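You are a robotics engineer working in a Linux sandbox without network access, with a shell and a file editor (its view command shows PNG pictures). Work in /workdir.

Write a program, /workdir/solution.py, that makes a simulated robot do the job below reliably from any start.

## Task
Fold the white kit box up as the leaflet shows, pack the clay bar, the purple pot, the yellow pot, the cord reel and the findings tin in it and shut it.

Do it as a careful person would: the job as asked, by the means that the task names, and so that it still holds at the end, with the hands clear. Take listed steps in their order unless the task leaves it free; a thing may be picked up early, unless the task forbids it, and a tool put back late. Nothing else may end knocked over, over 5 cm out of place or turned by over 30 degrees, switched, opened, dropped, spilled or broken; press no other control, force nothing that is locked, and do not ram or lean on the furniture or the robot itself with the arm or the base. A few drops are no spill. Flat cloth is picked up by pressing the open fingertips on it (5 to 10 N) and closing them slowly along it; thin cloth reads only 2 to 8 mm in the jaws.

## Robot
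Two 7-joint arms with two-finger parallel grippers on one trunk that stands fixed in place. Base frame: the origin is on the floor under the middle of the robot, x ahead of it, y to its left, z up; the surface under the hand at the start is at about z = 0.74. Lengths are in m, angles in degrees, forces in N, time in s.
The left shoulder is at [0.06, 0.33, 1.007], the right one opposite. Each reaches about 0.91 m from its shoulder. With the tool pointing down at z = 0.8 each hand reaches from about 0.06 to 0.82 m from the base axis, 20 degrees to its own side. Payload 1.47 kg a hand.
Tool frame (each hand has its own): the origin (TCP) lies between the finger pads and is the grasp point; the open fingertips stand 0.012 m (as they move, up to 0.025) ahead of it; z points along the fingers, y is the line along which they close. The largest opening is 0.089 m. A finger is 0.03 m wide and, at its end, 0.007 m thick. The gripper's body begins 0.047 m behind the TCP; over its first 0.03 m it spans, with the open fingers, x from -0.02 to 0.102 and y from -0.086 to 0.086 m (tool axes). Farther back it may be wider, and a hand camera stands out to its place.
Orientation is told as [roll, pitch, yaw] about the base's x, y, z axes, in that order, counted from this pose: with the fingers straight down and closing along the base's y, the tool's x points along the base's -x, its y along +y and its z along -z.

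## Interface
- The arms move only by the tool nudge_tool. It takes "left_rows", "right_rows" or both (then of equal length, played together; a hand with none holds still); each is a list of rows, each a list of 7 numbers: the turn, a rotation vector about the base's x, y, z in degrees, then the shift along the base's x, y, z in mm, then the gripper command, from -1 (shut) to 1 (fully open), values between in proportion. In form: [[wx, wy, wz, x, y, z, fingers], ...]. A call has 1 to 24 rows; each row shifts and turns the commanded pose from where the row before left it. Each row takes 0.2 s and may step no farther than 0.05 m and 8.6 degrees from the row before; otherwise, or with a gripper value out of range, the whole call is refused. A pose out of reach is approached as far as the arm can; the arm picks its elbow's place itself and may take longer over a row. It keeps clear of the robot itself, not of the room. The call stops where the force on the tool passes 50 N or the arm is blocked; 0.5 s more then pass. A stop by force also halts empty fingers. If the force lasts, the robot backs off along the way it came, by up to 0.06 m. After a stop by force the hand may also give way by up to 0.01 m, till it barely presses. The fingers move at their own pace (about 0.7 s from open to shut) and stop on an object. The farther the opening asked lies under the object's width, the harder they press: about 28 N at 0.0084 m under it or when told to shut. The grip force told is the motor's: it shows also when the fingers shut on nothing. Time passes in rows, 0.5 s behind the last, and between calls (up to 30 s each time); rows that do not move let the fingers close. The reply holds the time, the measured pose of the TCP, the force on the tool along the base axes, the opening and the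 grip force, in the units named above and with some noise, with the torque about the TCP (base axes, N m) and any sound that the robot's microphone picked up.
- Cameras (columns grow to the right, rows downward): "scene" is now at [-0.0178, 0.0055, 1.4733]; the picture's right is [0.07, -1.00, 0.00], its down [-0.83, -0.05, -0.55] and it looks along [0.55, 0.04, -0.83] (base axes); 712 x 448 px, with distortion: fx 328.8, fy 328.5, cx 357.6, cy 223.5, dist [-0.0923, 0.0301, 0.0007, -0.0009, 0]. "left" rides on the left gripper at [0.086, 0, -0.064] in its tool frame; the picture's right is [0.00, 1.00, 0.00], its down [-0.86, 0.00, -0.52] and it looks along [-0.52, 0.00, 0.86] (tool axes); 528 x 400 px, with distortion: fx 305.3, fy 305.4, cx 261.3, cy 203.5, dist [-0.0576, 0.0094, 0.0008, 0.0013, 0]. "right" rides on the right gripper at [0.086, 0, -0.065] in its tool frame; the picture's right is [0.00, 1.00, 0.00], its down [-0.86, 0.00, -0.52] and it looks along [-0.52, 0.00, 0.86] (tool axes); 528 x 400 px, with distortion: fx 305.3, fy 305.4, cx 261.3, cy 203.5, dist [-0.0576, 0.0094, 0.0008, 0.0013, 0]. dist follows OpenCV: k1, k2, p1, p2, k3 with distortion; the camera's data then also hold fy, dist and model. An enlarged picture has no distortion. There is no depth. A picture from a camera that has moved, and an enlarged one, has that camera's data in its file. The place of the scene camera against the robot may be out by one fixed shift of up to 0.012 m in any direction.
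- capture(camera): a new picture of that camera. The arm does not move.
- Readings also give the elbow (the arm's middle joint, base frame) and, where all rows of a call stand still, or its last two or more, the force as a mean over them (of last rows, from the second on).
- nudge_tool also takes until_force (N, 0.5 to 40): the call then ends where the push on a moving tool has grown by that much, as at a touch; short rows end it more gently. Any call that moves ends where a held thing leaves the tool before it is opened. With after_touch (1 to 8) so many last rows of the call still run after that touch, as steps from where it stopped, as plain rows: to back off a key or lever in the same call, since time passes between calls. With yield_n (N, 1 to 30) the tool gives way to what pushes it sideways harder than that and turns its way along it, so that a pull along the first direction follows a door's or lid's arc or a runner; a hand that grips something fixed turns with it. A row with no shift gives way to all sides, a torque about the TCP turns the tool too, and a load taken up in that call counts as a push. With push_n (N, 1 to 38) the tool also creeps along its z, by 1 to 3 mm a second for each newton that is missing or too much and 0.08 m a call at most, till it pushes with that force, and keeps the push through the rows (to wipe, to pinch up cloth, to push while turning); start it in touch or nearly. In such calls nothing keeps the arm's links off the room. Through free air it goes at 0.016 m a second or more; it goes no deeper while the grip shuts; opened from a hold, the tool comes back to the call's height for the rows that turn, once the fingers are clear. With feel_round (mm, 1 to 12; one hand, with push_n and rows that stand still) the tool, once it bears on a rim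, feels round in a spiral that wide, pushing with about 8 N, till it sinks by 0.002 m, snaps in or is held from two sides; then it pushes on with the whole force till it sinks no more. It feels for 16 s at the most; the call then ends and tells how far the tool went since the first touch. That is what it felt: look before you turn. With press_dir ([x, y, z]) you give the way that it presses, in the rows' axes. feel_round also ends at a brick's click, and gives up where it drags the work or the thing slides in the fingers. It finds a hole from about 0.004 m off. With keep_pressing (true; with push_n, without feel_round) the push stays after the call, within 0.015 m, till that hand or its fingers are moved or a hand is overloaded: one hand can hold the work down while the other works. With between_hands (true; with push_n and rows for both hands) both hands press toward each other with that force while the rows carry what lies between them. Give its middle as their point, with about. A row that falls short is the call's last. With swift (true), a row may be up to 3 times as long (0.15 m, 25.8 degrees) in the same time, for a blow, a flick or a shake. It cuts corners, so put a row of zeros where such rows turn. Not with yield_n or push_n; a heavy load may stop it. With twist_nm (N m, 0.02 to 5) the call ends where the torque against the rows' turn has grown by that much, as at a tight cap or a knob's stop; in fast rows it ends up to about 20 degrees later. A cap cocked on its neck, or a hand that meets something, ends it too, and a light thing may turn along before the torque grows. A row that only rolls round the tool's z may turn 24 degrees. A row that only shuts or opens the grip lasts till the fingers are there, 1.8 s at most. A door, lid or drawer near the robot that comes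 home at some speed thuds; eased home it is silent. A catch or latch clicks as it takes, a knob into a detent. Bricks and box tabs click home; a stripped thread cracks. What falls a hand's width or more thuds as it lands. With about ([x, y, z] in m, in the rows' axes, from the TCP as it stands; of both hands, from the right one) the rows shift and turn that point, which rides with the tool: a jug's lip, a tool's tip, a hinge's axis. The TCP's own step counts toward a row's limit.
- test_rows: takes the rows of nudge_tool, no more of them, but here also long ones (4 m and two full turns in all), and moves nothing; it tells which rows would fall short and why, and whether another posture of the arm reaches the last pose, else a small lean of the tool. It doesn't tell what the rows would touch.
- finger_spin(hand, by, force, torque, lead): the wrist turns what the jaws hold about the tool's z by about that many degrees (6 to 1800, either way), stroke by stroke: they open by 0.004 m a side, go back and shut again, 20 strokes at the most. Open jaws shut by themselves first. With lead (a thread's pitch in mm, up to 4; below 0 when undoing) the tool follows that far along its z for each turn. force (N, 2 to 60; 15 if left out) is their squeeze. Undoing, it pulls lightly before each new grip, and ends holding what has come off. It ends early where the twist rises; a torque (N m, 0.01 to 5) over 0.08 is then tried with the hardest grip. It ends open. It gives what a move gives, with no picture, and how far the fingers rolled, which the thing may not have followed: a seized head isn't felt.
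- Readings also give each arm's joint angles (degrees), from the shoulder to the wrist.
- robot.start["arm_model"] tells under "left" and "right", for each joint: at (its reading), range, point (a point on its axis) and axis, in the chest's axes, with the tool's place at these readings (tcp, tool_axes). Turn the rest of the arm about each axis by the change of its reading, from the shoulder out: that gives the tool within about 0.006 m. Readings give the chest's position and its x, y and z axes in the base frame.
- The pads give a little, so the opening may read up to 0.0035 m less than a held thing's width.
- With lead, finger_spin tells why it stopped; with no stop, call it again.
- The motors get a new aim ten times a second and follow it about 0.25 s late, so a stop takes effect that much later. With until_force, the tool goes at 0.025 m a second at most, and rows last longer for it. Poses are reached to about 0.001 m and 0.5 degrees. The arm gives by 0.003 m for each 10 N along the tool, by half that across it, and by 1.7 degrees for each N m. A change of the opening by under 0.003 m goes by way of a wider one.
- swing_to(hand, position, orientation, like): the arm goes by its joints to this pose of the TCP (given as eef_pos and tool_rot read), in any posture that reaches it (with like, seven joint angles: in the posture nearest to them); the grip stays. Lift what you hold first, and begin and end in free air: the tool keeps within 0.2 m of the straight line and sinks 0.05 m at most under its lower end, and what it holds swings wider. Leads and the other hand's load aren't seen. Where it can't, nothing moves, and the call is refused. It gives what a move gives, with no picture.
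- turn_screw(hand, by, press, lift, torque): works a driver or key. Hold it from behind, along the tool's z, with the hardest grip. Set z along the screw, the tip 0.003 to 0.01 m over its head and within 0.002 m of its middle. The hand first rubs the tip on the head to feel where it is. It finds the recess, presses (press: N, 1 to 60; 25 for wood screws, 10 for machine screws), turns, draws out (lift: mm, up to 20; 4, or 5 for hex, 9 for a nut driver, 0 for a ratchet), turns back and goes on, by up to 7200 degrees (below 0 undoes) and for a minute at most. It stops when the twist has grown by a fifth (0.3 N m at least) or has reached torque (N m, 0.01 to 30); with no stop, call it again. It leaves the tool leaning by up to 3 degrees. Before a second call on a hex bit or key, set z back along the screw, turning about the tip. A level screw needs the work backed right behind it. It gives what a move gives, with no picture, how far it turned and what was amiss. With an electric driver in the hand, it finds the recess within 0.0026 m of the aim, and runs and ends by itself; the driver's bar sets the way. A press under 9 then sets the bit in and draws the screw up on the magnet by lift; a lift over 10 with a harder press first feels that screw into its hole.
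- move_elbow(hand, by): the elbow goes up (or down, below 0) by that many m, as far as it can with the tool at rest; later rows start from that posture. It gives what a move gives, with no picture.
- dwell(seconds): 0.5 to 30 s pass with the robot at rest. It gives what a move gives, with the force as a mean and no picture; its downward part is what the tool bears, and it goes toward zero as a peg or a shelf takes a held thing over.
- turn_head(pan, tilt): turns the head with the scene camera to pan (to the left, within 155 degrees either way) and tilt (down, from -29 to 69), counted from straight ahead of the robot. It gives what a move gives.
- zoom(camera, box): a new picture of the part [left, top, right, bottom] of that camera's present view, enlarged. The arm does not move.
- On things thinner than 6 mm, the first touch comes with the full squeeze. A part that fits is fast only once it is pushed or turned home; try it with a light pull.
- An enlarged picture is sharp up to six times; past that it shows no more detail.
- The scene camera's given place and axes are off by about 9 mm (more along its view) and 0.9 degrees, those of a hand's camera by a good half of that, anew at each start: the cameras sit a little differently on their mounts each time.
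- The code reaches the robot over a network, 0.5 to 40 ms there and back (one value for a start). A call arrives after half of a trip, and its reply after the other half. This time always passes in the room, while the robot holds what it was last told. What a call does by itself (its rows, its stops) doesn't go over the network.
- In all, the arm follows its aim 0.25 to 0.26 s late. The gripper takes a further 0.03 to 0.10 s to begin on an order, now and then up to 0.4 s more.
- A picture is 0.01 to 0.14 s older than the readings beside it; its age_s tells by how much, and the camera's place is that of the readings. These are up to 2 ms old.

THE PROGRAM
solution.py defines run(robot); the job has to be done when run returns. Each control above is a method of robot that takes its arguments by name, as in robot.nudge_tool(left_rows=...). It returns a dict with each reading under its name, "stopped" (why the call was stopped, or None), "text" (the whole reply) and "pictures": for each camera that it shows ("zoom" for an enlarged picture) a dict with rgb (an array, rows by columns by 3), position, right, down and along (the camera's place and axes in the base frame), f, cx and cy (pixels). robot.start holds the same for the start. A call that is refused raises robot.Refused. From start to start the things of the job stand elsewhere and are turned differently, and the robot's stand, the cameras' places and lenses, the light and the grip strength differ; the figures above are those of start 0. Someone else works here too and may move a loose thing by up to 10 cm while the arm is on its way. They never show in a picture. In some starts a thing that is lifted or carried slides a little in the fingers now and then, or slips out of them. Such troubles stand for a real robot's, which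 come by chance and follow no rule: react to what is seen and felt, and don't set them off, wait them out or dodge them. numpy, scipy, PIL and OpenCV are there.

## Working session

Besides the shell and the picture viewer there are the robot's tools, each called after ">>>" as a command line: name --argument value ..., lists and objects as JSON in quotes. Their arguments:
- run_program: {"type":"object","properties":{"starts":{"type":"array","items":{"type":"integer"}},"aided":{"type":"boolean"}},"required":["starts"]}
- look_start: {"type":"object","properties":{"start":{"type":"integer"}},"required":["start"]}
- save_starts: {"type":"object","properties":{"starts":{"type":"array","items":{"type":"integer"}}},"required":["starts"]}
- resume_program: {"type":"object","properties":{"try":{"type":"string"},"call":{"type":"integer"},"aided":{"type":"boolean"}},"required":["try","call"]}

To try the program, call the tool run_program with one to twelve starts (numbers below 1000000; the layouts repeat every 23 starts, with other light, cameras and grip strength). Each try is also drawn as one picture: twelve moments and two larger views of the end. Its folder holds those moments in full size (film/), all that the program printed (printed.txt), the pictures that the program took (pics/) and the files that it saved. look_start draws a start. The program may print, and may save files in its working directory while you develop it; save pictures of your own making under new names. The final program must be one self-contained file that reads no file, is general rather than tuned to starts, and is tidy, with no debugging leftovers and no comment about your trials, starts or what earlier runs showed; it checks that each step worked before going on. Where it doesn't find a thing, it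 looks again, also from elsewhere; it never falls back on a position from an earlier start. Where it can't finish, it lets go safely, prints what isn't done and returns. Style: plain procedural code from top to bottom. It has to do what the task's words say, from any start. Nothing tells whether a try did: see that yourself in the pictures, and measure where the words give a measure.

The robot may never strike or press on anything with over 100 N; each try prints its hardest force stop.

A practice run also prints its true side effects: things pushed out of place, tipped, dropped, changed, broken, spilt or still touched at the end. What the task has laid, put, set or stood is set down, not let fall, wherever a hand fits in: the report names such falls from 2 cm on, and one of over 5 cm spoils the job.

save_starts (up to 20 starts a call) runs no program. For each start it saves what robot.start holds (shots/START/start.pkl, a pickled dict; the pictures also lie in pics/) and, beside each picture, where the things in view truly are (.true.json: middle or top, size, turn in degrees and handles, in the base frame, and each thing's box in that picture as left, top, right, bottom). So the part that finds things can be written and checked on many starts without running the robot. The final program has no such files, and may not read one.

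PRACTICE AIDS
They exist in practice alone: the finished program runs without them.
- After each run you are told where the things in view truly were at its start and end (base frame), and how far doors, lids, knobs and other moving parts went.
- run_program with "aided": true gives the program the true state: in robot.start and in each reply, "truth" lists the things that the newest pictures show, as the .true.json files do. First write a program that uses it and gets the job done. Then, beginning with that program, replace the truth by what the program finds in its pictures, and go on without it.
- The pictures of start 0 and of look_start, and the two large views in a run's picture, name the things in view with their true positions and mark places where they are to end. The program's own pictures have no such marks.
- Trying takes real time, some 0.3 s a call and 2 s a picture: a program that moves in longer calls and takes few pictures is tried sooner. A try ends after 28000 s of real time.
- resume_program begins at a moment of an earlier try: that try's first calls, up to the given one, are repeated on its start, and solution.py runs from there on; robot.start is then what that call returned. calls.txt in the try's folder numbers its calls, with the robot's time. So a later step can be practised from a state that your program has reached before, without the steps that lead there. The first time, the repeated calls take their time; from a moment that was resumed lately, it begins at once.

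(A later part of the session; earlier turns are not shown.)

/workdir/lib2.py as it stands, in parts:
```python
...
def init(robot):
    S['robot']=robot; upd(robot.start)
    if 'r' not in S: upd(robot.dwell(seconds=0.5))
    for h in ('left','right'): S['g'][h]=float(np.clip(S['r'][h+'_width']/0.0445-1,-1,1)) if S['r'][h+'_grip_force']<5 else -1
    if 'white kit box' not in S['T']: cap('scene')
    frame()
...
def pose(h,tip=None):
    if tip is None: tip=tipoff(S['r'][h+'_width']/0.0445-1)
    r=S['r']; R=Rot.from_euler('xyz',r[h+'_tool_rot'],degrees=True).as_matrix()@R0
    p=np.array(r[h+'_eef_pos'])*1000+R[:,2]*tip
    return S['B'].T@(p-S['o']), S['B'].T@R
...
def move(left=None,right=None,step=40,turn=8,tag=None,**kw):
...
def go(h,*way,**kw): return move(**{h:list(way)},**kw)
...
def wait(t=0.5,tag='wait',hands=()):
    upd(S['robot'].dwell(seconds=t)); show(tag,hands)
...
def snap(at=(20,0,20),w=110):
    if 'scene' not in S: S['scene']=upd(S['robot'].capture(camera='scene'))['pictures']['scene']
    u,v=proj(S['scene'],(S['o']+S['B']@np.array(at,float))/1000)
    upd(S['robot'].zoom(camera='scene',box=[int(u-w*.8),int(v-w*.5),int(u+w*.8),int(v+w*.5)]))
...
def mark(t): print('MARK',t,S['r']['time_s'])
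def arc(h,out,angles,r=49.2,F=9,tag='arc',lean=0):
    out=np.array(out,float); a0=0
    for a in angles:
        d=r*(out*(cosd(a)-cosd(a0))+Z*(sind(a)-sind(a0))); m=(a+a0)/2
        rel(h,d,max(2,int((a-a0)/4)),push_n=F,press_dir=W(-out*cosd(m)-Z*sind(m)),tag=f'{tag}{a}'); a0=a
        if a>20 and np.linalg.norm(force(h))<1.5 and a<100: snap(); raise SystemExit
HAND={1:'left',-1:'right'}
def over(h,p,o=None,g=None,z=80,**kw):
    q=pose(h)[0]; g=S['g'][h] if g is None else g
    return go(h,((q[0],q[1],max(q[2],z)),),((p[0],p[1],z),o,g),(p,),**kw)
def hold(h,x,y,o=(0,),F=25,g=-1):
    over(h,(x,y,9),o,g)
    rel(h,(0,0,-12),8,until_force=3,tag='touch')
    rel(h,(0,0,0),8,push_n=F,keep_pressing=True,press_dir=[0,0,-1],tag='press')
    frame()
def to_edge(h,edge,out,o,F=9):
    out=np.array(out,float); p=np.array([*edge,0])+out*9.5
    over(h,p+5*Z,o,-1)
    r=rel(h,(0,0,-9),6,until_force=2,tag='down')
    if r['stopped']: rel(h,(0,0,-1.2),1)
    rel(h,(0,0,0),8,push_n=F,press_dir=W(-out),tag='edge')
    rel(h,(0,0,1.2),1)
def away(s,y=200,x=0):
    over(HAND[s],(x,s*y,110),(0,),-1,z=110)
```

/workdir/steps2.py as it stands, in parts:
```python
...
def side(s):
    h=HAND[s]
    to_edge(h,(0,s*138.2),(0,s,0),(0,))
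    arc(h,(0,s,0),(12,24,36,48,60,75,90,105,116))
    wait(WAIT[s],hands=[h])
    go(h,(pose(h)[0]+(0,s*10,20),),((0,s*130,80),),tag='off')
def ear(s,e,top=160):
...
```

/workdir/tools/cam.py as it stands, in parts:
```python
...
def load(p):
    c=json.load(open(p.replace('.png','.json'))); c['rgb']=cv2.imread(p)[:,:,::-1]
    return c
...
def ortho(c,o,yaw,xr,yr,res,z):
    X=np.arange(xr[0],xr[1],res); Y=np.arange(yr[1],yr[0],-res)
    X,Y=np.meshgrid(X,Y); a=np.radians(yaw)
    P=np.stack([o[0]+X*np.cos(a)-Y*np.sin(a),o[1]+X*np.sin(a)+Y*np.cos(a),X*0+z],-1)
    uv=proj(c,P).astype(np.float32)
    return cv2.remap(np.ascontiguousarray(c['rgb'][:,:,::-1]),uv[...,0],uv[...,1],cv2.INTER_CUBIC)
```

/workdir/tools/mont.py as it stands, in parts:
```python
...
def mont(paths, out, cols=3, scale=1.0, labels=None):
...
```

View /workdir/view/a.png

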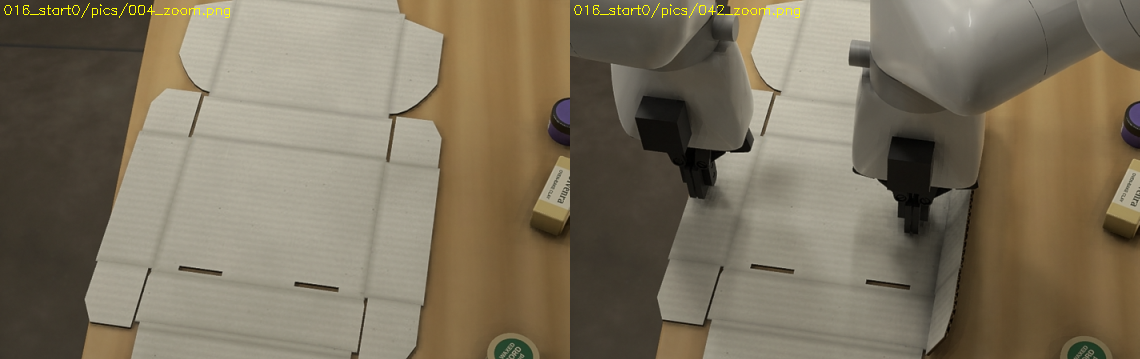

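```bash
cd /workdir && ls && cat lib2.py && cat steps2.py && cat solution.py | tail -30
```

```text
lib0.py
lib1.py
lib2.py
pics
runs
shots
solution.py
start0
steps1.py
steps2.py
tools
view
import numpy as np, pickle, re
from scipy.spatial.transform import Rotation as Rot
np.set_printoptions(precision=1,suppress=True,linewidth=170)
R0=np.diag([-1.,1.,-1.]); Z=np.array([0,0,1.])
S={'g':{'left':1,'right':1},'T':{},'Q':[]}
LOG=open('log.txt','w')
def print(*a):
    LOG.write(' '.join(map(str,a))+'\n'); LOG.flush()
def sind(a): return np.sin(np.radians(a))
def cosd(a): return np.cos(np.radians(a))
def rz(a): return Rot.from_euler('z',a,degrees=True).as_matrix()
def W(v): return [float(x) for x in S['B']@np.array(v,float)]
def tipoff(g): return float(np.interp(g,[-1,-0.5,0,0.5,1],[24,23.3,21.5,17.5,11]))
def ori(az,lx=0,ly=0):
    """camera azimuth; wrist leaning toward +x, +y by degrees"""
    return Rot.from_rotvec([-ly,lx,0],degrees=True).as_matrix()@rz(az-180)@R0
def unori(R):
    up=-R[:,2]; a=np.degrees(np.arccos(np.clip(up[2],-1,1))); n=np.hypot(up[0],up[1])+1e-12
    lx,ly=a*up[0]/n,a*up[1]/n
    x=Rot.from_rotvec([-ly,lx,0],degrees=True).inv().apply(R[:,0])
    return np.array([np.degrees(np.arctan2(x[1],x[0])),lx,ly])
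def upd(r):
    if 'left_eef_pos' in r:
        S['r']=r; S['Q'].append((r['time_s'],r['left_joint angles'],r['right_joint angles'],r['left_width'],r['right_width']))
    for t in r.get('truth',[]): S['T'][t['name'].replace('white kit box ','')]=t
    if 'truth' in r: S['now']={t['name'].replace('white kit box ',''):t for t in r['truth']}
    return r
def init(robot):
    S['robot']=robot; upd(robot.start)
    if 'r' not in S: upd(robot.dwell(seconds=0.5))
    for h in ('left','right'): S['g'][h]=float(np.clip(S['r'][h+'_width']/0.0445-1,-1,1)) if S['r'][h+'_grip_force']<5 else -1
    if 'white kit box' not in S['T']: cap('scene')
    frame()
def frame():
    b=S['T']['white kit box']; N=S['now']
    yaw=b['yaw']+90
    if 'left side' in N and 'right side' in N:
        d=np.array(N['left side']['pivot'])-N['right side']['pivot']; yaw=(yaw+np.degrees(np.arctan2(d[1],d[0]))-90)/2
    S['o']=np.array([b['centre'][0]*1000,b['centre'][1]*1000,740.]); S['B']=rz(yaw)
def pose(h,tip=None):
    if tip is None: tip=tipoff(S['r'][h+'_width']/0.0445-1)
    r=S['r']; R=Rot.from_euler('xyz',r[h+'_tool_rot'],degrees=True).as_matrix()@R0
    p=np.array(r[h+'_eef_pos'])*1000+R[:,2]*tip
    return S['B'].T@(p-S['o']), S['B'].T@R
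def force(h): return S['B'].T@np.array(S['r'][h+'_contact_force'])
SH={'left side':'LS','right side':'RS','left front ear':'LF','right front ear':'RF','left back ear':'LB','right back ear':'RB','front wall':'FW','wall top':'WT','inner wall':'IW','back wall':'BW','lid':'LID','lid flap':'FL','left lid wing':'LW','right lid wing':'RW'}
def show(tag='',hands=('left','right')):
    r=S['r']; N=S.get('now',{})
    s=f"[{r['time_s']:.0f}] {tag}: "
    for h in hands: s+=f"{h[0].upper()}{pose(h)[0]} f{force(h)} "+(f"w{r[h+'_width']*1000:.0f} " if r[h+'_width']>0.0005 else '')
    last=S.setdefault('last',{})
    for k,v in SH.items():
        if k in N and abs(N[k]['now']-last.get(k,0))>0.9: s+=f"{v}{N[k]['now']:.0f} "; last[k]=N[k]['now']
    if 'white kit box' in N:
        b=N['white kit box']; c=np.array([*(np.array(b['centre'])*1000),b['yaw'],b['tilt']])
        if np.abs(c-last.get('box',0)).max()>1.1: s+=f"box{(S['B'].T@(c[:3]-S['o'])).round().astype(int)} y{b['yaw']:.0f} t{b['tilt']}"; last['box']=c
    if r['stopped']: s+=' STOP '+('touch' if 'as much as was asked' in r['stopped'] else str(r['stopped'])[:200])
    for l in r['text'].split('\n'):
        if not re.match(r'(time_s|left_|right_|chest|head pan|left joints|right joints|stopped in|stops so|hardest press)',l) and l.strip(): s+=' | '+l[:160]
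    print(re.sub(r'\[ ','[',re.sub(' +',' ',s)))
def call(tag,hands,**kw):
    r=upd(S['robot'].nudge_tool(**kw))
    bad=(r['stopped'] and 'as much as was asked' not in r['stopped']) or 'out of reach' in r['text']
    if tag is not None or bad or 'sound' in r['text'] or 'leant' in r['text']: show(tag,hands)
    if bad: snap(); raise SystemExit
    return r
def shoulder(h): return S['B'].T@(np.array([60,330 if h=='left' else -330,1007.])-S['o'])
def dense(h,way):
    p,R=pose(h); o=unori(R); out=[]
    def unwrap(az,p):
        d=shoulder(h)-p; a=np.degrees(np.arctan2(d[1],d[0])); return a+(az-a)%360
    o[0]=unwrap(o[0],p)
    if not isinstance(way,list): way=[way]
    for w in way:
        q=np.array(w[0],float); o2=o.copy()
        if len(w)>1 and w[1] is not None:
            o2=np.array((list(w[1])+[0,0])[:3],float); o2[0]=unwrap(o2[0],q)
            o2[0]+=0
            d=shoulder(h)-p; d2=shoulder(h)-q
            a,a2=np.degrees(np.arctan2(d[1],d[0])),np.degrees(np.arctan2(d2[1],d2[0]))
            o2[0]-=360*np.round((a2-a)/360)
        if len(w)>2: S['g'][h]=w[2]
        out.append((p,o,q,o2,S['g'][h])); p,o=q,o2.copy(); o[0]=unwrap(o[0],p)
    return out
def move(left=None,right=None,step=40,turn=8,tag=None,**kw):
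    Wy={h:dense(h,w) for h,w in (('left',left),('right',right)) if w is not None}
    counts=np.max([[max(1,int(np.ceil((np.linalg.norm(q-p)+4)/step)),int(np.ceil(np.linalg.norm(o2-o)/turn))) for p,o,q,o2,g in w] for w in Wy.values()],0)
    rows={}
    for h,way in Wy.items():
        c,C=pose(h,0); rows[h]=[]; t0=tipoff(S['r'][h+'_width']/0.0445-1)
        for (p,o,q,o2,g),n in zip(way,counts):
            for k in range(1,n+1):
                Q=ori(*(o+(o2-o)*k/n)); t=p+(q-p)*k/n-Q[:,2]*(t0+(tipoff(g)-t0)*k/n)
                rows[h].append([*W(Rot.from_matrix(Q@C.T).as_rotvec(degrees=True)),*W(t-c),float(g)]); c,C=t,Q
            t0=tipoff(g)
    N=sum(counts)
    for i in range(0,N,24):
        r=call(tag if i+24>=N else None,list(rows),**{h+'_rows':v[i:i+24] for h,v in rows.items()},**kw)
        if r['stopped']: break
    return r
def go(h,*way,**kw): return move(**{h:list(way)},**kw)
def rel(h,d,n=1,g=None,tag=None,w=(0,0,0),**kw):
    if g is not None: S['g'][h]=g
    return call(tag,[h],**{h+'_rows':[[*W(np.array(w,float)/n),*W(np.array(d,float)/n),float(S['g'][h])]]*n},**kw)
def wait(t=0.5,tag='wait',hands=()):
    upd(S['robot'].dwell(seconds=t)); show(tag,hands)
def proj(c,P):
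    d=np.asarray(P,float)-np.array(c['position'])
    z=d@np.array(c['along']); x=d@np.array(c['right'])/z; y=d@np.array(c['down'])/z
    if 'dist' in c:
        k1,k2,p1,p2,k3=c['dist']; r2=x*x+y*y; s=1+k1*r2+k2*r2*r2+k3*r2**3
        x,y=x*s+2*p1*x*y+p2*(r2+2*x*x), y*s+p1*(r2+2*y*y)+2*p2*x*y
    return np.stack([c['f']*x+c['cx'],c.get('fy',c['f'])*y+c['cy']],-1)
def snap(at=(20,0,20),w=110):
    if 'scene' not in S: S['scene']=upd(S['robot'].capture(camera='scene'))['pictures']['scene']
    u,v=proj(S['scene'],(S['o']+S['B']@np.array(at,float))/1000)
    upd(S['robot'].zoom(camera='scene',box=[int(u-w*.8),int(v-w*.5),int(u+w*.8),int(v+w*.5)]))
def cap(c): return upd(S['robot'].capture(camera=c))
def mark(t): print('MARK',t,S['r']['time_s'])
def arc(h,out,angles,r=49.2,F=9,tag='arc',lean=0):
    out=np.array(out,float); a0=0
    for a in angles:
        d=r*(out*(cosd(a)-cosd(a0))+Z*(sind(a)-sind(a0))); m=(a+a0)/2
        rel(h,d,max(2,int((a-a0)/4)),push_n=F,press_dir=W(-out*cosd(m)-Z*sind(m)),tag=f'{tag}{a}'); a0=a
        if a>20 and np.linalg.norm(force(h))<1.5 and a<100: snap(); raise SystemExit
HAND={1:'left',-1:'right'}
def over(h,p,o=None,g=None,z=80,**kw):
    q=pose(h)[0]; g=S['g'][h] if g is None else g
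    return go(h,((q[0],q[1],max(q[2],z)),),((p[0],p[1],z),o,g),(p,),**kw)
def hold(h,x,y,o=(0,),F=25,g=-1):
    over(h,(x,y,9),o,g)
    rel(h,(0,0,-12),8,until_force=3,tag='touch')
    rel(h,(0,0,0),8,push_n=F,keep_pressing=True,press_dir=[0,0,-1],tag='press')
    frame()
def to_edge(h,edge,out,o,F=9):
    out=np.array(out,float); p=np.array([*edge,0])+out*9.5
    over(h,p+5*Z,o,-1)
    r=rel(h,(0,0,-9),6,until_force=2,tag='down')
    if r['stopped']: rel(h,(0,0,-1.2),1)
    rel(h,(0,0,0),8,push_n=F,press_dir=W(-out),tag='edge')
    rel(h,(0,0,1.2),1)
def away(s,y=200,x=0):
    over(HAND[s],(x,s*y,110),(0,),-1,z=110)
WAIT={1:30,-1:0.5}
def side(s):
    h=HAND[s]
    to_edge(h,(0,s*138.2),(0,s,0),(0,))
    arc(h,(0,s,0),(12,24,36,48,60,75,90,105,116))
    wait(WAIT[s],hands=[h])
    go(h,(pose(h)[0]+(0,s*10,20),),((0,s*130,80),),tag='off')
def ear(s,e,top=160):
    h=HAND[s]
    hinge=np.array([e*73.3,s*97.,24]); r=38
    def at(a,off=8): 
        d=np.array([e*cosd(a),-s*sind(a),0]); n=np.array([e*sind(a),s*cosd(a),0])
        return hinge+d*r+n*(off+abs(12*sind(a)))
    over(h,at(0,off=28),(0,0,s*10),tag='ear')
    for a in (30,60,90,120,140,top):
        go(h,(at(a-15),),(at(a),),step=10,tag=f'e{a}')
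    wait(WAIT[s],hands=[h])
    go(h,(at(120),),(at(120)+60*Z,),step=20,tag='eoff')
WAIT={1:30,-1:0.5}
def side(s):
    h=HAND[s]
    to_edge(h,(0,s*138.2),(0,s,0),(0,))
    arc(h,(0,s,0),(12,24,36,48,60,75,90,105,116))
    wait(WAIT[s],hands=[h])
    go(h,(pose(h)[0]+(0,s*10,20),),((0,s*130,80),),tag='off')
def ear(s,e,top=160):
    h=HAND[s]
    hinge=np.array([e*73.3,s*97.,24]); r=38
    def at(a,off=8): 
        d=np.array([e*cosd(a),-s*sind(a),0]); n=np.array([e*sind(a),s*cosd(a),0])
        return hinge+d*r+n*(off+abs(12*sind(a)))
    over(h,at(0,off=28),(0,0,s*10),tag='ear')
    for a in (30,60,90,120,140,top):
        go(h,(at(a-15),),(at(a),),step=10,tag=f'e{a}')
    wait(WAIT[s],hands=[h])
    go(h,(at(120),),(at(120)+60*Z,),step=20,tag='eoff')
def run(robot):
    init(robot)
    move(left=((0,200,250),(0,),-1),right=((0,-150,300),(0,),-1))
    snap()
    hold('left',0,60); side(-1)
    away(1); hold('right',0,-60); side(1)
    snap(); mark('sides')
    ear(1,-1); ear(1,1)
    away(1); snap(); away(-1,150); hold('left',0,60)
    ear(-1,-1); ear(-1,1)
    away(-1,150); away(1)
    snap(); mark('ears')
```

```bash
cd /workdir && cat tools/lg.sh tools/last.sh tools/mont.py tools/cam.py; ls runs; ls shots/0 shots/0/pics; cat shots/0/pics/*scene.true.json | head -c 5000
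```

```text
#!/bin/bash
# usage: lg.sh [L|R|-] [regex]  : last log, dropping one hand's readings
d=$(/workdir/tools/last.sh)
case $1 in L) f='s/R\[[^]]*\] f\[[^]]*\]//';; R) f='s/L\[[^]]*\] f\[[^]]*\]//';; *) f='';; esac
grep -E "${2:-.}" $d/log.txt | sed -e "$f" -e 's/| stops so far.*//' -e 's/ t0$//'
#!/bin/bash
d=$(ls -d /workdir/runs/* | tail -${1:-1} | head -1); echo $d
import sys, cv2, numpy as np
def mont(paths, out, cols=3, scale=1.0, labels=None):
    ims=[cv2.imread(p) if isinstance(p,str) else p for p in paths]
    ims=[cv2.resize(i,None,fx=scale,fy=scale,interpolation=cv2.INTER_AREA if scale<1 else cv2.INTER_CUBIC) for i in ims]
    h=max(i.shape[0] for i in ims); w=max(i.shape[1] for i in ims)
    rows=(len(ims)+cols-1)//cols
    M=np.zeros((rows*h,cols*w,3),np.uint8)
    for k,i in enumerate(ims):
        r,c=divmod(k,cols); M[r*h:r*h+i.shape[0],c*w:c*w+i.shape[1]]=i
        lab=labels[k] if labels else (paths[k][-28:] if isinstance(paths[k],str) else str(k))
        cv2.putText(M,lab,(c*w+3,r*h+14),0,0.45,(0,255,255),1)
    cv2.imwrite(out,M)
if __name__=='__main__':
    mont(sys.argv[4:],sys.argv[1],int(sys.argv[2]),float(sys.argv[3]))
import json, cv2, numpy as np
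def load(p):
    c=json.load(open(p.replace('.png','.json'))); c['rgb']=cv2.imread(p)[:,:,::-1]
    return c
def proj(c,P):
    P=np.asarray(P,float); d=P-np.array(c['position'])
    z=d@np.array(c['along']); x=d@np.array(c['right'])/z; y=d@np.array(c['down'])/z
    if 'dist' in c:
        k1,k2,p1,p2,k3=c['dist']; r2=x*x+y*y; s=1+k1*r2+k2*r2*r2+k3*r2**3
        x,y=x*s+2*p1*x*y+p2*(r2+2*x*x), y*s+p1*(r2+2*y*y)+2*p2*x*y
    return np.stack([c['f']*x+c['cx'],c.get('fy',c['f'])*y+c['cy']],-1)
def ortho(c,o,yaw,xr,yr,res,z):
    X=np.arange(xr[0],xr[1],res); Y=np.arange(yr[1],yr[0],-res)
    X,Y=np.meshgrid(X,Y); a=np.radians(yaw)
    P=np.stack([o[0]+X*np.cos(a)-Y*np.sin(a),o[1]+X*np.sin(a)+Y*np.cos(a),X*0+z],-1)
    uv=proj(c,P).astype(np.float32)
    return cv2.remap(np.ascontiguousarray(c['rgb'][:,:,::-1]),uv[...,0],uv[...,1],cv2.INTER_CUBIC)
003_start12
004_start12
005_start12
006_start12
007_start0
008_start0
009_start0
010_start0
011_start0
012_start0
013_start0
014_start0
015_start0
016_start0
shots/0:
pics
start.pkl

shots/0/pics:
000_left.json
000_left.png
000_left.true.json
000_right.json
000_right.png
000_right.true.json
000_scene.json
000_scene.png
000_scene.true.json
{"time_s": 0.0, "things": [{"name": "white kit box", "centre": [0.538, 0.068, 0.741], "size": [0.178, 0.153, 0.003], "yaw": -96.0, "tilt": 0, "foot_top_z": [0.74, 0.743], "box": [307, 178, 381, 230]}, {"name": "clay bar", "centre": [0.565, -0.179, 0.751], "size": [0.07, 0.028, 0.022], "yaw": 156.0, "tilt": 0, "foot_top_z": [0.74, 0.762], "box": [425, 185, 444, 209]}, {"name": "white kit box inside", "top": [0.539, 0.068, 0.743], "size": [0.151, 0.116], "yaw": -96.0}, {"name": "purple pot", "centre": [0.65, -0.196, 0.752], "size": [0.039, 0.039, 0.025], "yaw": 101.0, "tilt": 0, "foot_top_z": [0.74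, 0.765], "box": [431, 167, 446, 181]}, {"name": "yellow pot", "centre": [0.857, -0.227, 0.752], "size": [0.039, 0.039, 0.025], "yaw": -34.0, "tilt": 0, "foot_top_z": [0.74, 0.765], "box": [435, 122, 448, 134]}, {"name": "cord reel", "centre": [0.394, -0.128, 0.752], "size": [0.04, 0.04, 0.024], "yaw": -37.0, "tilt": 0, "foot_top_z": [0.74, 0.764], "box": [410, 239, 429, 258]}, {"name": "findings tin", "centre": [0.308, -0.121, 0.75], "size": [0.044, 0.044, 0.02], "yaw": 87.0, "tilt": 0, "foot_top_z": [0.74, 0.76], "box": [409, 271, 428, 291]}, {"name": "white kit box front wall", "centre": [0.437, 0.079, 0.741], "moves": "turns", "axis": [0.11, 0.99, 0.0], "pivot": [0.461, 0.076, 0.741], "now": -0.0, "shut_open": [90.0, 0.0], "box": [302, 220, 374, 246]}, {"name": "white kit box wall top", "centre": [0.409, 0.082, 0.741], "moves": "turns", "axis": [0.11, 0.99, 0.0], "pivot": [0.413, 0.082, 0.741], "now": -0.0, "shut_open": [90.0, 0.0], "box": [303, 236, 370, 247]}, {"name": "white kit box left front ear", "centre": [0.448, 0.192, 0.741], "handles": [[0.424, 0.185, 0.741]], "moves": "turns", "axis": [0.11, 0.99, 0.0], "pivot": [0.477, 0.19, 0.741], "now": -0.0, "shut_open": [90.0, 0.0], "box": [287, 217, 306, 238]}, {"name": "white kit box inner wall", "centre": [0.382, 0.085, 0.741], "handles": [[0.366, 0.087, 0.741]], "moves": "turns", "axis": [0.11, 0.99, 0.0], "pivot": [0.406, 0.082, 0.741], "now": 0.0, "shut_open": [90.0, 0.0], "box": [299, 237, 370, 264]}, {"name": "white kit box left side", "centre": [0.55, 0.181, 0.741], "moves": "turns", "axis": [0.99, -0.11, 0.0], "pivot": [0.547, 0.157, 0.741], "now": 0.0, "shut_open": [90.0, 0.0], "box": [290, 177, 319, 219]}, {"name": "leaflet", "centre": [0.58, -0.363, 0.873], "size": [0.42, 0.193, 0.265], "yaw": 180.0, "tilt":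 0, "foot_top_z": [0.74, 1.005], "box": [455, 113, 595, 266]}, {"name": "white kit box right front ear", "centre": [0.424, -0.034, 0.741], "handles": [[0.401, -0.027, 0.741]], "moves": "turns", "axis": [0.11, 0.99, 0.0], "pivot": [0.453, -0.037, 0.741], "now": -0.0, "shut_open": [90.0, 0.0], "box": [372, 229, 391, 250]}, {"name": "white kit box right side", "centre": [0.525, -0.045, 0.741], "moves": "turns", "axis": [-0.99, 0.11, 0.0], "pivot": [0.528, -0.02, 0.741], "now": 0.0, "shut_open": [90.0, 0.0], "box": [374, 186, 398, 231]}, {"name": "white kit box back wall", "centre": [0.638, 0.057, 0.741], "moves": "turns", "axis": [-0.11, -0.99, 0.0], "pivot": [0.614, 0.06, 0.741], "now": -0.0, "shut_open": [90.0, 0.0], "box": [320, 166, 383, 185]}]}
```

View /workdir/start0/pics/000_scene.png

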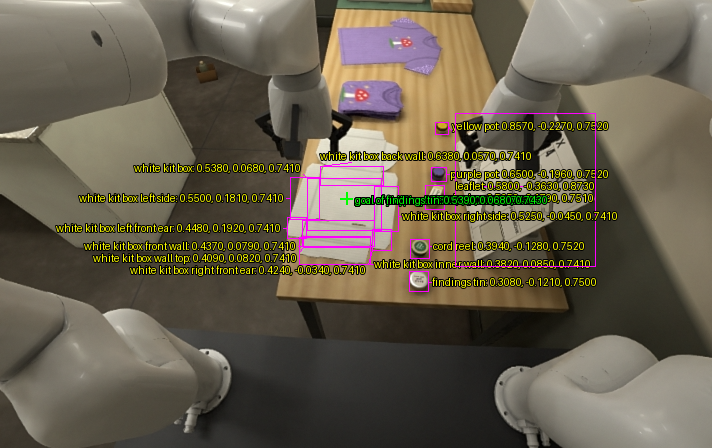

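```bash
cd /workdir && ls view pics runs/016_start0 runs/016_start0/pics; tools/lg.sh | head -60
```

```text
pics:

runs/016_start0:
calls.txt
film
film.png
log.txt
pics
printed.txt
solution.py

runs/016_start0/pics:
000_left.json
000_left.png
000_right.json
000_right.png
000_scene.json
000_scene.png
003_scene.json
003_scene.png
004_zoom.json
004_zoom.png
042_zoom.json
042_zoom.png

view:
a.png
b.png
[10] touch: L[0.4 60. 3.2] f[-0. 0.1 -0.6] box[0 0 1] y-96 t0 STOP touch
[12] press: L[2. 59.7 3. ] f[-8.9 2.5 24.7] 
[16] down: R[0. -147.6 0.4] f[0.4 0.1 0.3] STOP touch
[19] edge: R[1.8 -143.6 0.3] f[-2.3 -10.4 6.5] 
[20] arc12: R[1.9 -143. 8.5] f[1.6 -7.7 -1.9] RS10 
[22] arc24: R[1.9 -139.8 17.7] f[1.3 -8.9 -0.1] RS21 box[1 0 1] y-96
[23] arc36: R[2.3 -133.8 27.9] f[0.2 -11.9 1.7] RS35 
[24] arc48: R[2.5 -125.8 37.2] f[-1.6 -8.6 5.1] RS49 
[25] arc60: R[2.3 -115.3 44.5] f[0.1 -6.5 5.3] RS64 
[26] arc75: R[2.5 -101.4 49.5] f[0. -3.2 5.4] RS81 
[27] arc90: R[2.6 -86.5 49.7] f[0.4 -2.5 6.1] RS98 
[28] arc105: R[2.4 -72.7 46.1] f[1.9 -0.1 4.7] RS114 
[29] arc116: R[1. -67.1 36.3] f[1.6 -2.3 0.8] RS129 
[30] wait: R[1.1 -67. 36.2] f[-1.2 -1.2 1.7] 
[32] off: R[-0.4 -128. 81.2] f[-0.2 -0.7 0.6] RS68 
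[37] touch: R[0.3 -60.3 3.4] f[-0.1 -0.2 0.2] STOP touch
[39] press: R[2.3 -58.4 2.9] f[-6.8 -6.4 25.3] box[3 2 1] y-96
[43] down: L[-0.1 149.1 -4.4] f[-0.2 0.5 0.1] STOP touch
[46] edge: L[-0.1 148.9 -4.6] f[-4.8 9.8 4.8] 
[48] arc12: L[0.3 140.3 5.1] f[0.1 -0.6 0.4] 
[49] arc24: L[0.8 126.9 12.1] f[-0.4 0.1 -0.9] 
```

```bash
cd /workdir && cat > tools/lay.py <<'E'
import sys; sys.path.insert(0,'tools')
from cam import *; from mont import mont
ims=[];labs=[]
for n in range(23):
    c=load(f'shots/{n}/pics/000_scene.png'); T={}
    for cam in ('left','right','scene'):
        for t in json.load(open(f'shots/{n}/pics/000_{cam}.true.json'))['things']: T[t['name']]=t
    b=T['white kit box']
    im=ortho(c,b['centre'],b['yaw']+90,(-0.3,0.45),(-0.33,0.25),0.0025,0.742)
    a=np.radians(b['yaw']+90)
    for s in (1,-1):
        d=np.array([0.06,0.33*s])-b['centre'][:2]; X=d[0]*np.cos(a)+d[1]*np.sin(a); Y=-d[0]*np.sin(a)+d[1]*np.cos(a)
        cv2.circle(im,(int((X+0.3)/0.0025),int((0.25-Y)/0.0025)),int(0.715/0.0025),(0,0,255) if s<0 else (255,0,0),1)
    ims.append(im); labs.append(f"{n} y{(b['yaw']+90+180)%360-180:.0f} ({b['centre'][0]:.2f},{b['centre'][1]:.2f})")
mont(ims,'view/a.png',5,1.0,labs)
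E
python3 tools/lay.py
```

```text
(no output)
```

View /workdir/view/a.png

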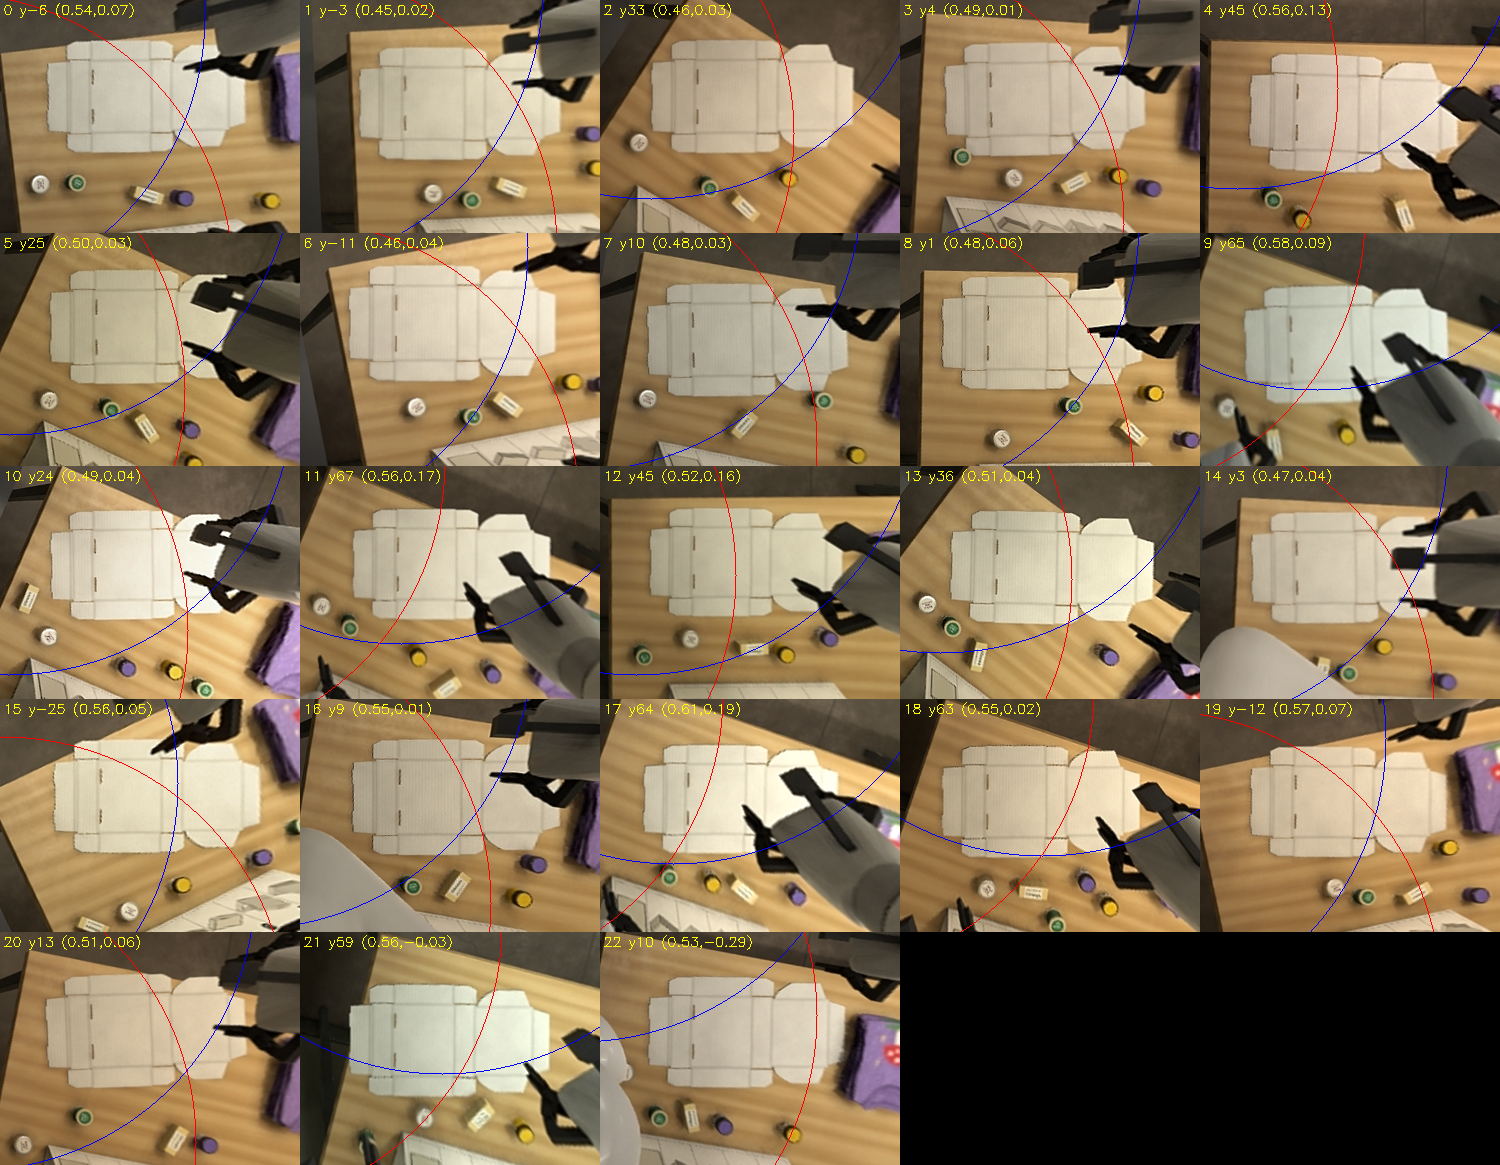

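```bash
cd /workdir && cat lib2.py steps2.py > solution.py; cat >> solution.py <<'E'
def run(robot):
    init(robot)
    move(left=((0,200,250),(0,),-1),right=((0,-150,300),(0,),-1))
    snap()
    hold('left',0,60); side(-1)
    away(1); hold('right',0,-60); side(1)
    snap(); mark('sides')
    ear(1,-1); ear(1,1)
    away(1); snap(); away(-1,150); hold('left',0,60)
    ear(-1,-1); ear(-1,1)
    away(-1,150); away(1)
    snap(); mark('ears')
E
```

```text
(no output)
```

>>> run_program --starts '[1]' --aided true

```text
start 1: the program ran to its end; ended at 97 s after 49 calls; force stops 1, the hardest at 50 N; side effects: kit box left front ear is still touched; picture: runs/017_start1/film.png
truly, at the start (base frame, m): white kit box middle [0.452, 0.022, 0.741], turned -93.0 degrees; clay bar middle [0.616, -0.189, 0.751], turned 156.0 degrees; white kit box inside top [0.453, 0.022, 0.743], turned -93.0 degrees; purple pot middle [0.814, -0.069, 0.752], turned 102.0 degrees; yellow pot middle [0.819, -0.151, 0.752], turned -52.0 degrees; cord reel middle [0.519, -0.214, 0.752], turned 44.0 degrees; findings tin middle [0.431, -0.196, 0.75], turned 174.0 degrees; white kit box left side middle [0.457, 0.136, 0.741], turned to 0.0 degrees (shut 90.0, open 0.0); white kit box left front ear middle [0.355, 0.141, 0.741], turned to -0.0 degrees (shut 90.0, open 0.0); white kit box left back ear middle [0.558, 0.13, 0.741], turned to 0.0 degrees (shut 90.0, open 0.0); white kit box front wall middle [0.35, 0.027, 0.741], turned to -0.0 degrees (shut 90.0, open 0.0); white kit box back wall middle [0.553, 0.017, 0.741], turned to -0.0 degrees (shut 90.0, open 0.0); white kit box wall top middle [0.323, 0.029, 0.741], turned to -0.0 degrees (shut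 90.0, open 0.0); white kit box inner wall middle [0.295, 0.03, 0.741], turned to 0.0 degrees (shut 90.0, open 0.0); white kit box right side middle [0.446, -0.091, 0.741], turned to 0.0 degrees (shut 90.0, open 0.0); leaflet middle [0.61, -0.359, 0.873], turned -180.0 degrees
truly, at the end (base frame, m): white kit box middle [0.486, -0.019, 0.742], turned -92.0 degrees; clay bar middle [0.616, -0.189, 0.751], turned 156.0 degrees; white kit box inside top [0.488, -0.02, 0.743], turned -92.0 degrees; purple pot middle [0.814, -0.069, 0.752], turned 102.0 degrees; yellow pot middle [0.819, -0.151, 0.752], turned -52.0 degrees; cord reel middle [0.519, -0.214, 0.752], turned 44.0 degrees; findings tin middle [0.431, -0.196, 0.75], turned 174.0 degrees; white kit box left front ear middle [0.387, 0.068, 0.767], turned to 14.3 degrees (shut 90.0, open 0.0); white kit box right side middle [0.483, -0.119, 0.764], turned to 65.5 degrees (shut 90.0, open 0.0); white kit box front wall middle [0.385, -0.016, 0.742], turned to 0.0 degrees (shut 90.0, open 0.0); white kit box right front ear middle [0.38, -0.115, 0.764], turned to -0.0 degrees (shut 90.0, open 0.0); white kit box wall top middle [0.357, -0.015, 0.742], turned to 1.2 degrees (shut 90.0, open 0.0); white kit box inner wall middle [0.33, -0.014, 0.742], turned to 0.1 degrees (shut 90.0, open 0.0); white kit box left side middle [0.489, 0.072, 0.766], turned to 84.6 degrees (shut 90.0, open 0.0); white kit box back wall middle [0.587, -0.023, 0.742], turned to -0.0 degrees (shut 90.0, open 0.0); white kit box right back ear middle [0.583, -0.122, 0.764], turned to 0.0 degrees (shut 90.0, open 0.0)
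truly, parts that move: white kit box left side turns from 90 (shut) to 0 (open) degrees: 0 at the start, 0 to 133.3 on the way, 84.6 at the end; white kit box left front ear turns from 90 (shut) to 0 (open) degrees: -0 at the start, -0 to 28.7 on the way, 14.3 at the end; white kit box left back ear turns from 90 (shut) to 0 (open) degrees: 0 at the start, -0.1 to 0.1 on the way, -0.1 at the end; white kit box front wall turns from 90 (shut) to 0 (open) degrees: -0 at the start, -8.3 to -0 on the way, 0 at the end; white kit box back wall turns from 90 (shut) to 0 (open) degrees: -0 at the start, -0 to 2 on the way, -0 at the end; white kit box wall top turns from 90 (shut) to 0 (open) degrees: -0 at the start, -0 to 7 on the way, 1.2 at the end; white kit box inner wall turns from 90 (shut) to 0 (open) degrees: 0 at the start, 0 to 0.1 on the way, 0.1 at the end; white kit box right side turns from 90 (shut) to 0 (open) degrees: 0 at the start, 0 to 126.8 on the way, 65.5 at the end
```

```bash
cd /workdir && tools/lg.sh - | tail -n +14
```

```text
[30] wait: R[0.3 -68. 38.6] f[1.9 -2.4 1.2] 
[31] off: R[-0.8 -130. 80.4] f[1.2 0.1 -1.1] RS66 
[36] touch: R[-0.4 -60.3 3.4] f[0.5 -0.3 0.6] STOP touch
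[38] press: R[0.3 -59.7 2.7] f[-6.5 -6.6 25.9] 
[42] down: L[1.6 148.5 0.5] f[0.2 -0.5 0.3] STOP touch
[46] edge: L[1.4 144.3 0.4] f[-2.3 8.9 6.3] 
[48] arc12: L[1.3 142.9 8.3] f[1.1 8.9 -1. ] LS10 
[49] arc24: L[1. 140. 18.1] f[1.9 11.4 -0.8] LS22 
[50] arc36: L[1. 134.5 28.2] f[-0.5 10. 2.2] LS35 
[51] arc48: L[1.1 126.9 36.7] f[-0.8 10.6 4.4] LS48 
[52] arc60: L[1. 116.9 43.7] f[-1.7 7.5 5.5] LS63 
[53] arc75: L[1.2 103.2 48.9] f[-1.2 4.9 5.8] LS80 
[54] arc90: L[0.7 90.5 46.8] f[-0.3 4.2 -0.1] LS98 
[56] arc105: L[0.9 77.2 38.3] f[0.3 3.2 2.6] LS117 
[56] arc116: L[1.1 69.5 31.3] f[-0.3 1.6 3.4] LS132 
[87] wait: L[1.7 69.7 30.5] f[1.3 1.9 1.9] LS133 box[2 1 1] y-93
[88] off: L[-1. 129.9 79.6] f[0.4 0.6 -1. ] LS79 
MARK sides 88.2
[90] ear: L[-111.9 125.8 23.1] f[0.8 0. 0.1] 
[92] e30: L[-111.8 88.9 24.1] f[-1. 0.4 0.1] LS92 LF21 
[94] e60: L[-111.1 79.3 25. ] f[-4.5 13.1 4.9] LS98 LF28 FW-2 WT2 
[95] e90: L[-98.5 62.9 25.6] f[-18.2 20.6 16. ] LS108 LF29 FW-8 WT7 BW2 box[13 -9 4] y-92 t2
[97] e120: L[-83.1 54.2 24.2] f[1.1 0.5 -1.1] LS85 LF14 FW0 WT1 BW-0 box[34 -39 2] y-92 t0 STOP stopped in row 4 (right hand): the force on the tool passed its limit at 50 N (the readings are from after the stop); the commanded pose is now the measured one
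```

```bash
cd /workdir && cat > steps2.py <<'E'
def side(s):
    h=HAND[s]
    to_edge(h,(0,s*138.2),(0,s,0),(0,))
    arc(h,(0,s,0),(12,24,36,48,60,75,90,105,116))
    go(h,(pose(h)[0]+(0,s*10,20),),((0,s*130,80),),tag='off')
def ear(s,e,dw=10):
    h=HAND[s]
    P=lambda x,y,z=24:((e*x,s*y,z),)
    over(h,P(122,135)[0],(0,),tag='ear')
    for q in ((122,105),(120,90),(116,75),(108,60),(90,52),(70,50),(50,55),(40,68),(36,82),(36,95)):
        go(h,P(*q),step=10,tag=f'e{q}')
    wait(dw,hands=[h])
    go(h,P(40,70),P(50,60,80),step=20,tag='eoff')
E
cat lib2.py steps2.py > solution.py; cat >> solution.py <<'E'
def run(robot):
    init(robot)
    move(left=((0,200,250),(0,),-1),right=((0,-150,300),(0,),-1))
    snap()
    hold('left',0,60); side(-1)
    away(1); hold('right',0,-60); side(1)
    snap(); mark('sides')
    ear(1,-1); ear(1,1,0.5)
    away(1); snap(); away(-1,150); hold('left',0,60)
    ear(-1,-1,30); ear(-1,1,3)
    away(-1,150); away(1)
    snap(); mark('ears')
E
```

```text
(no output)
```

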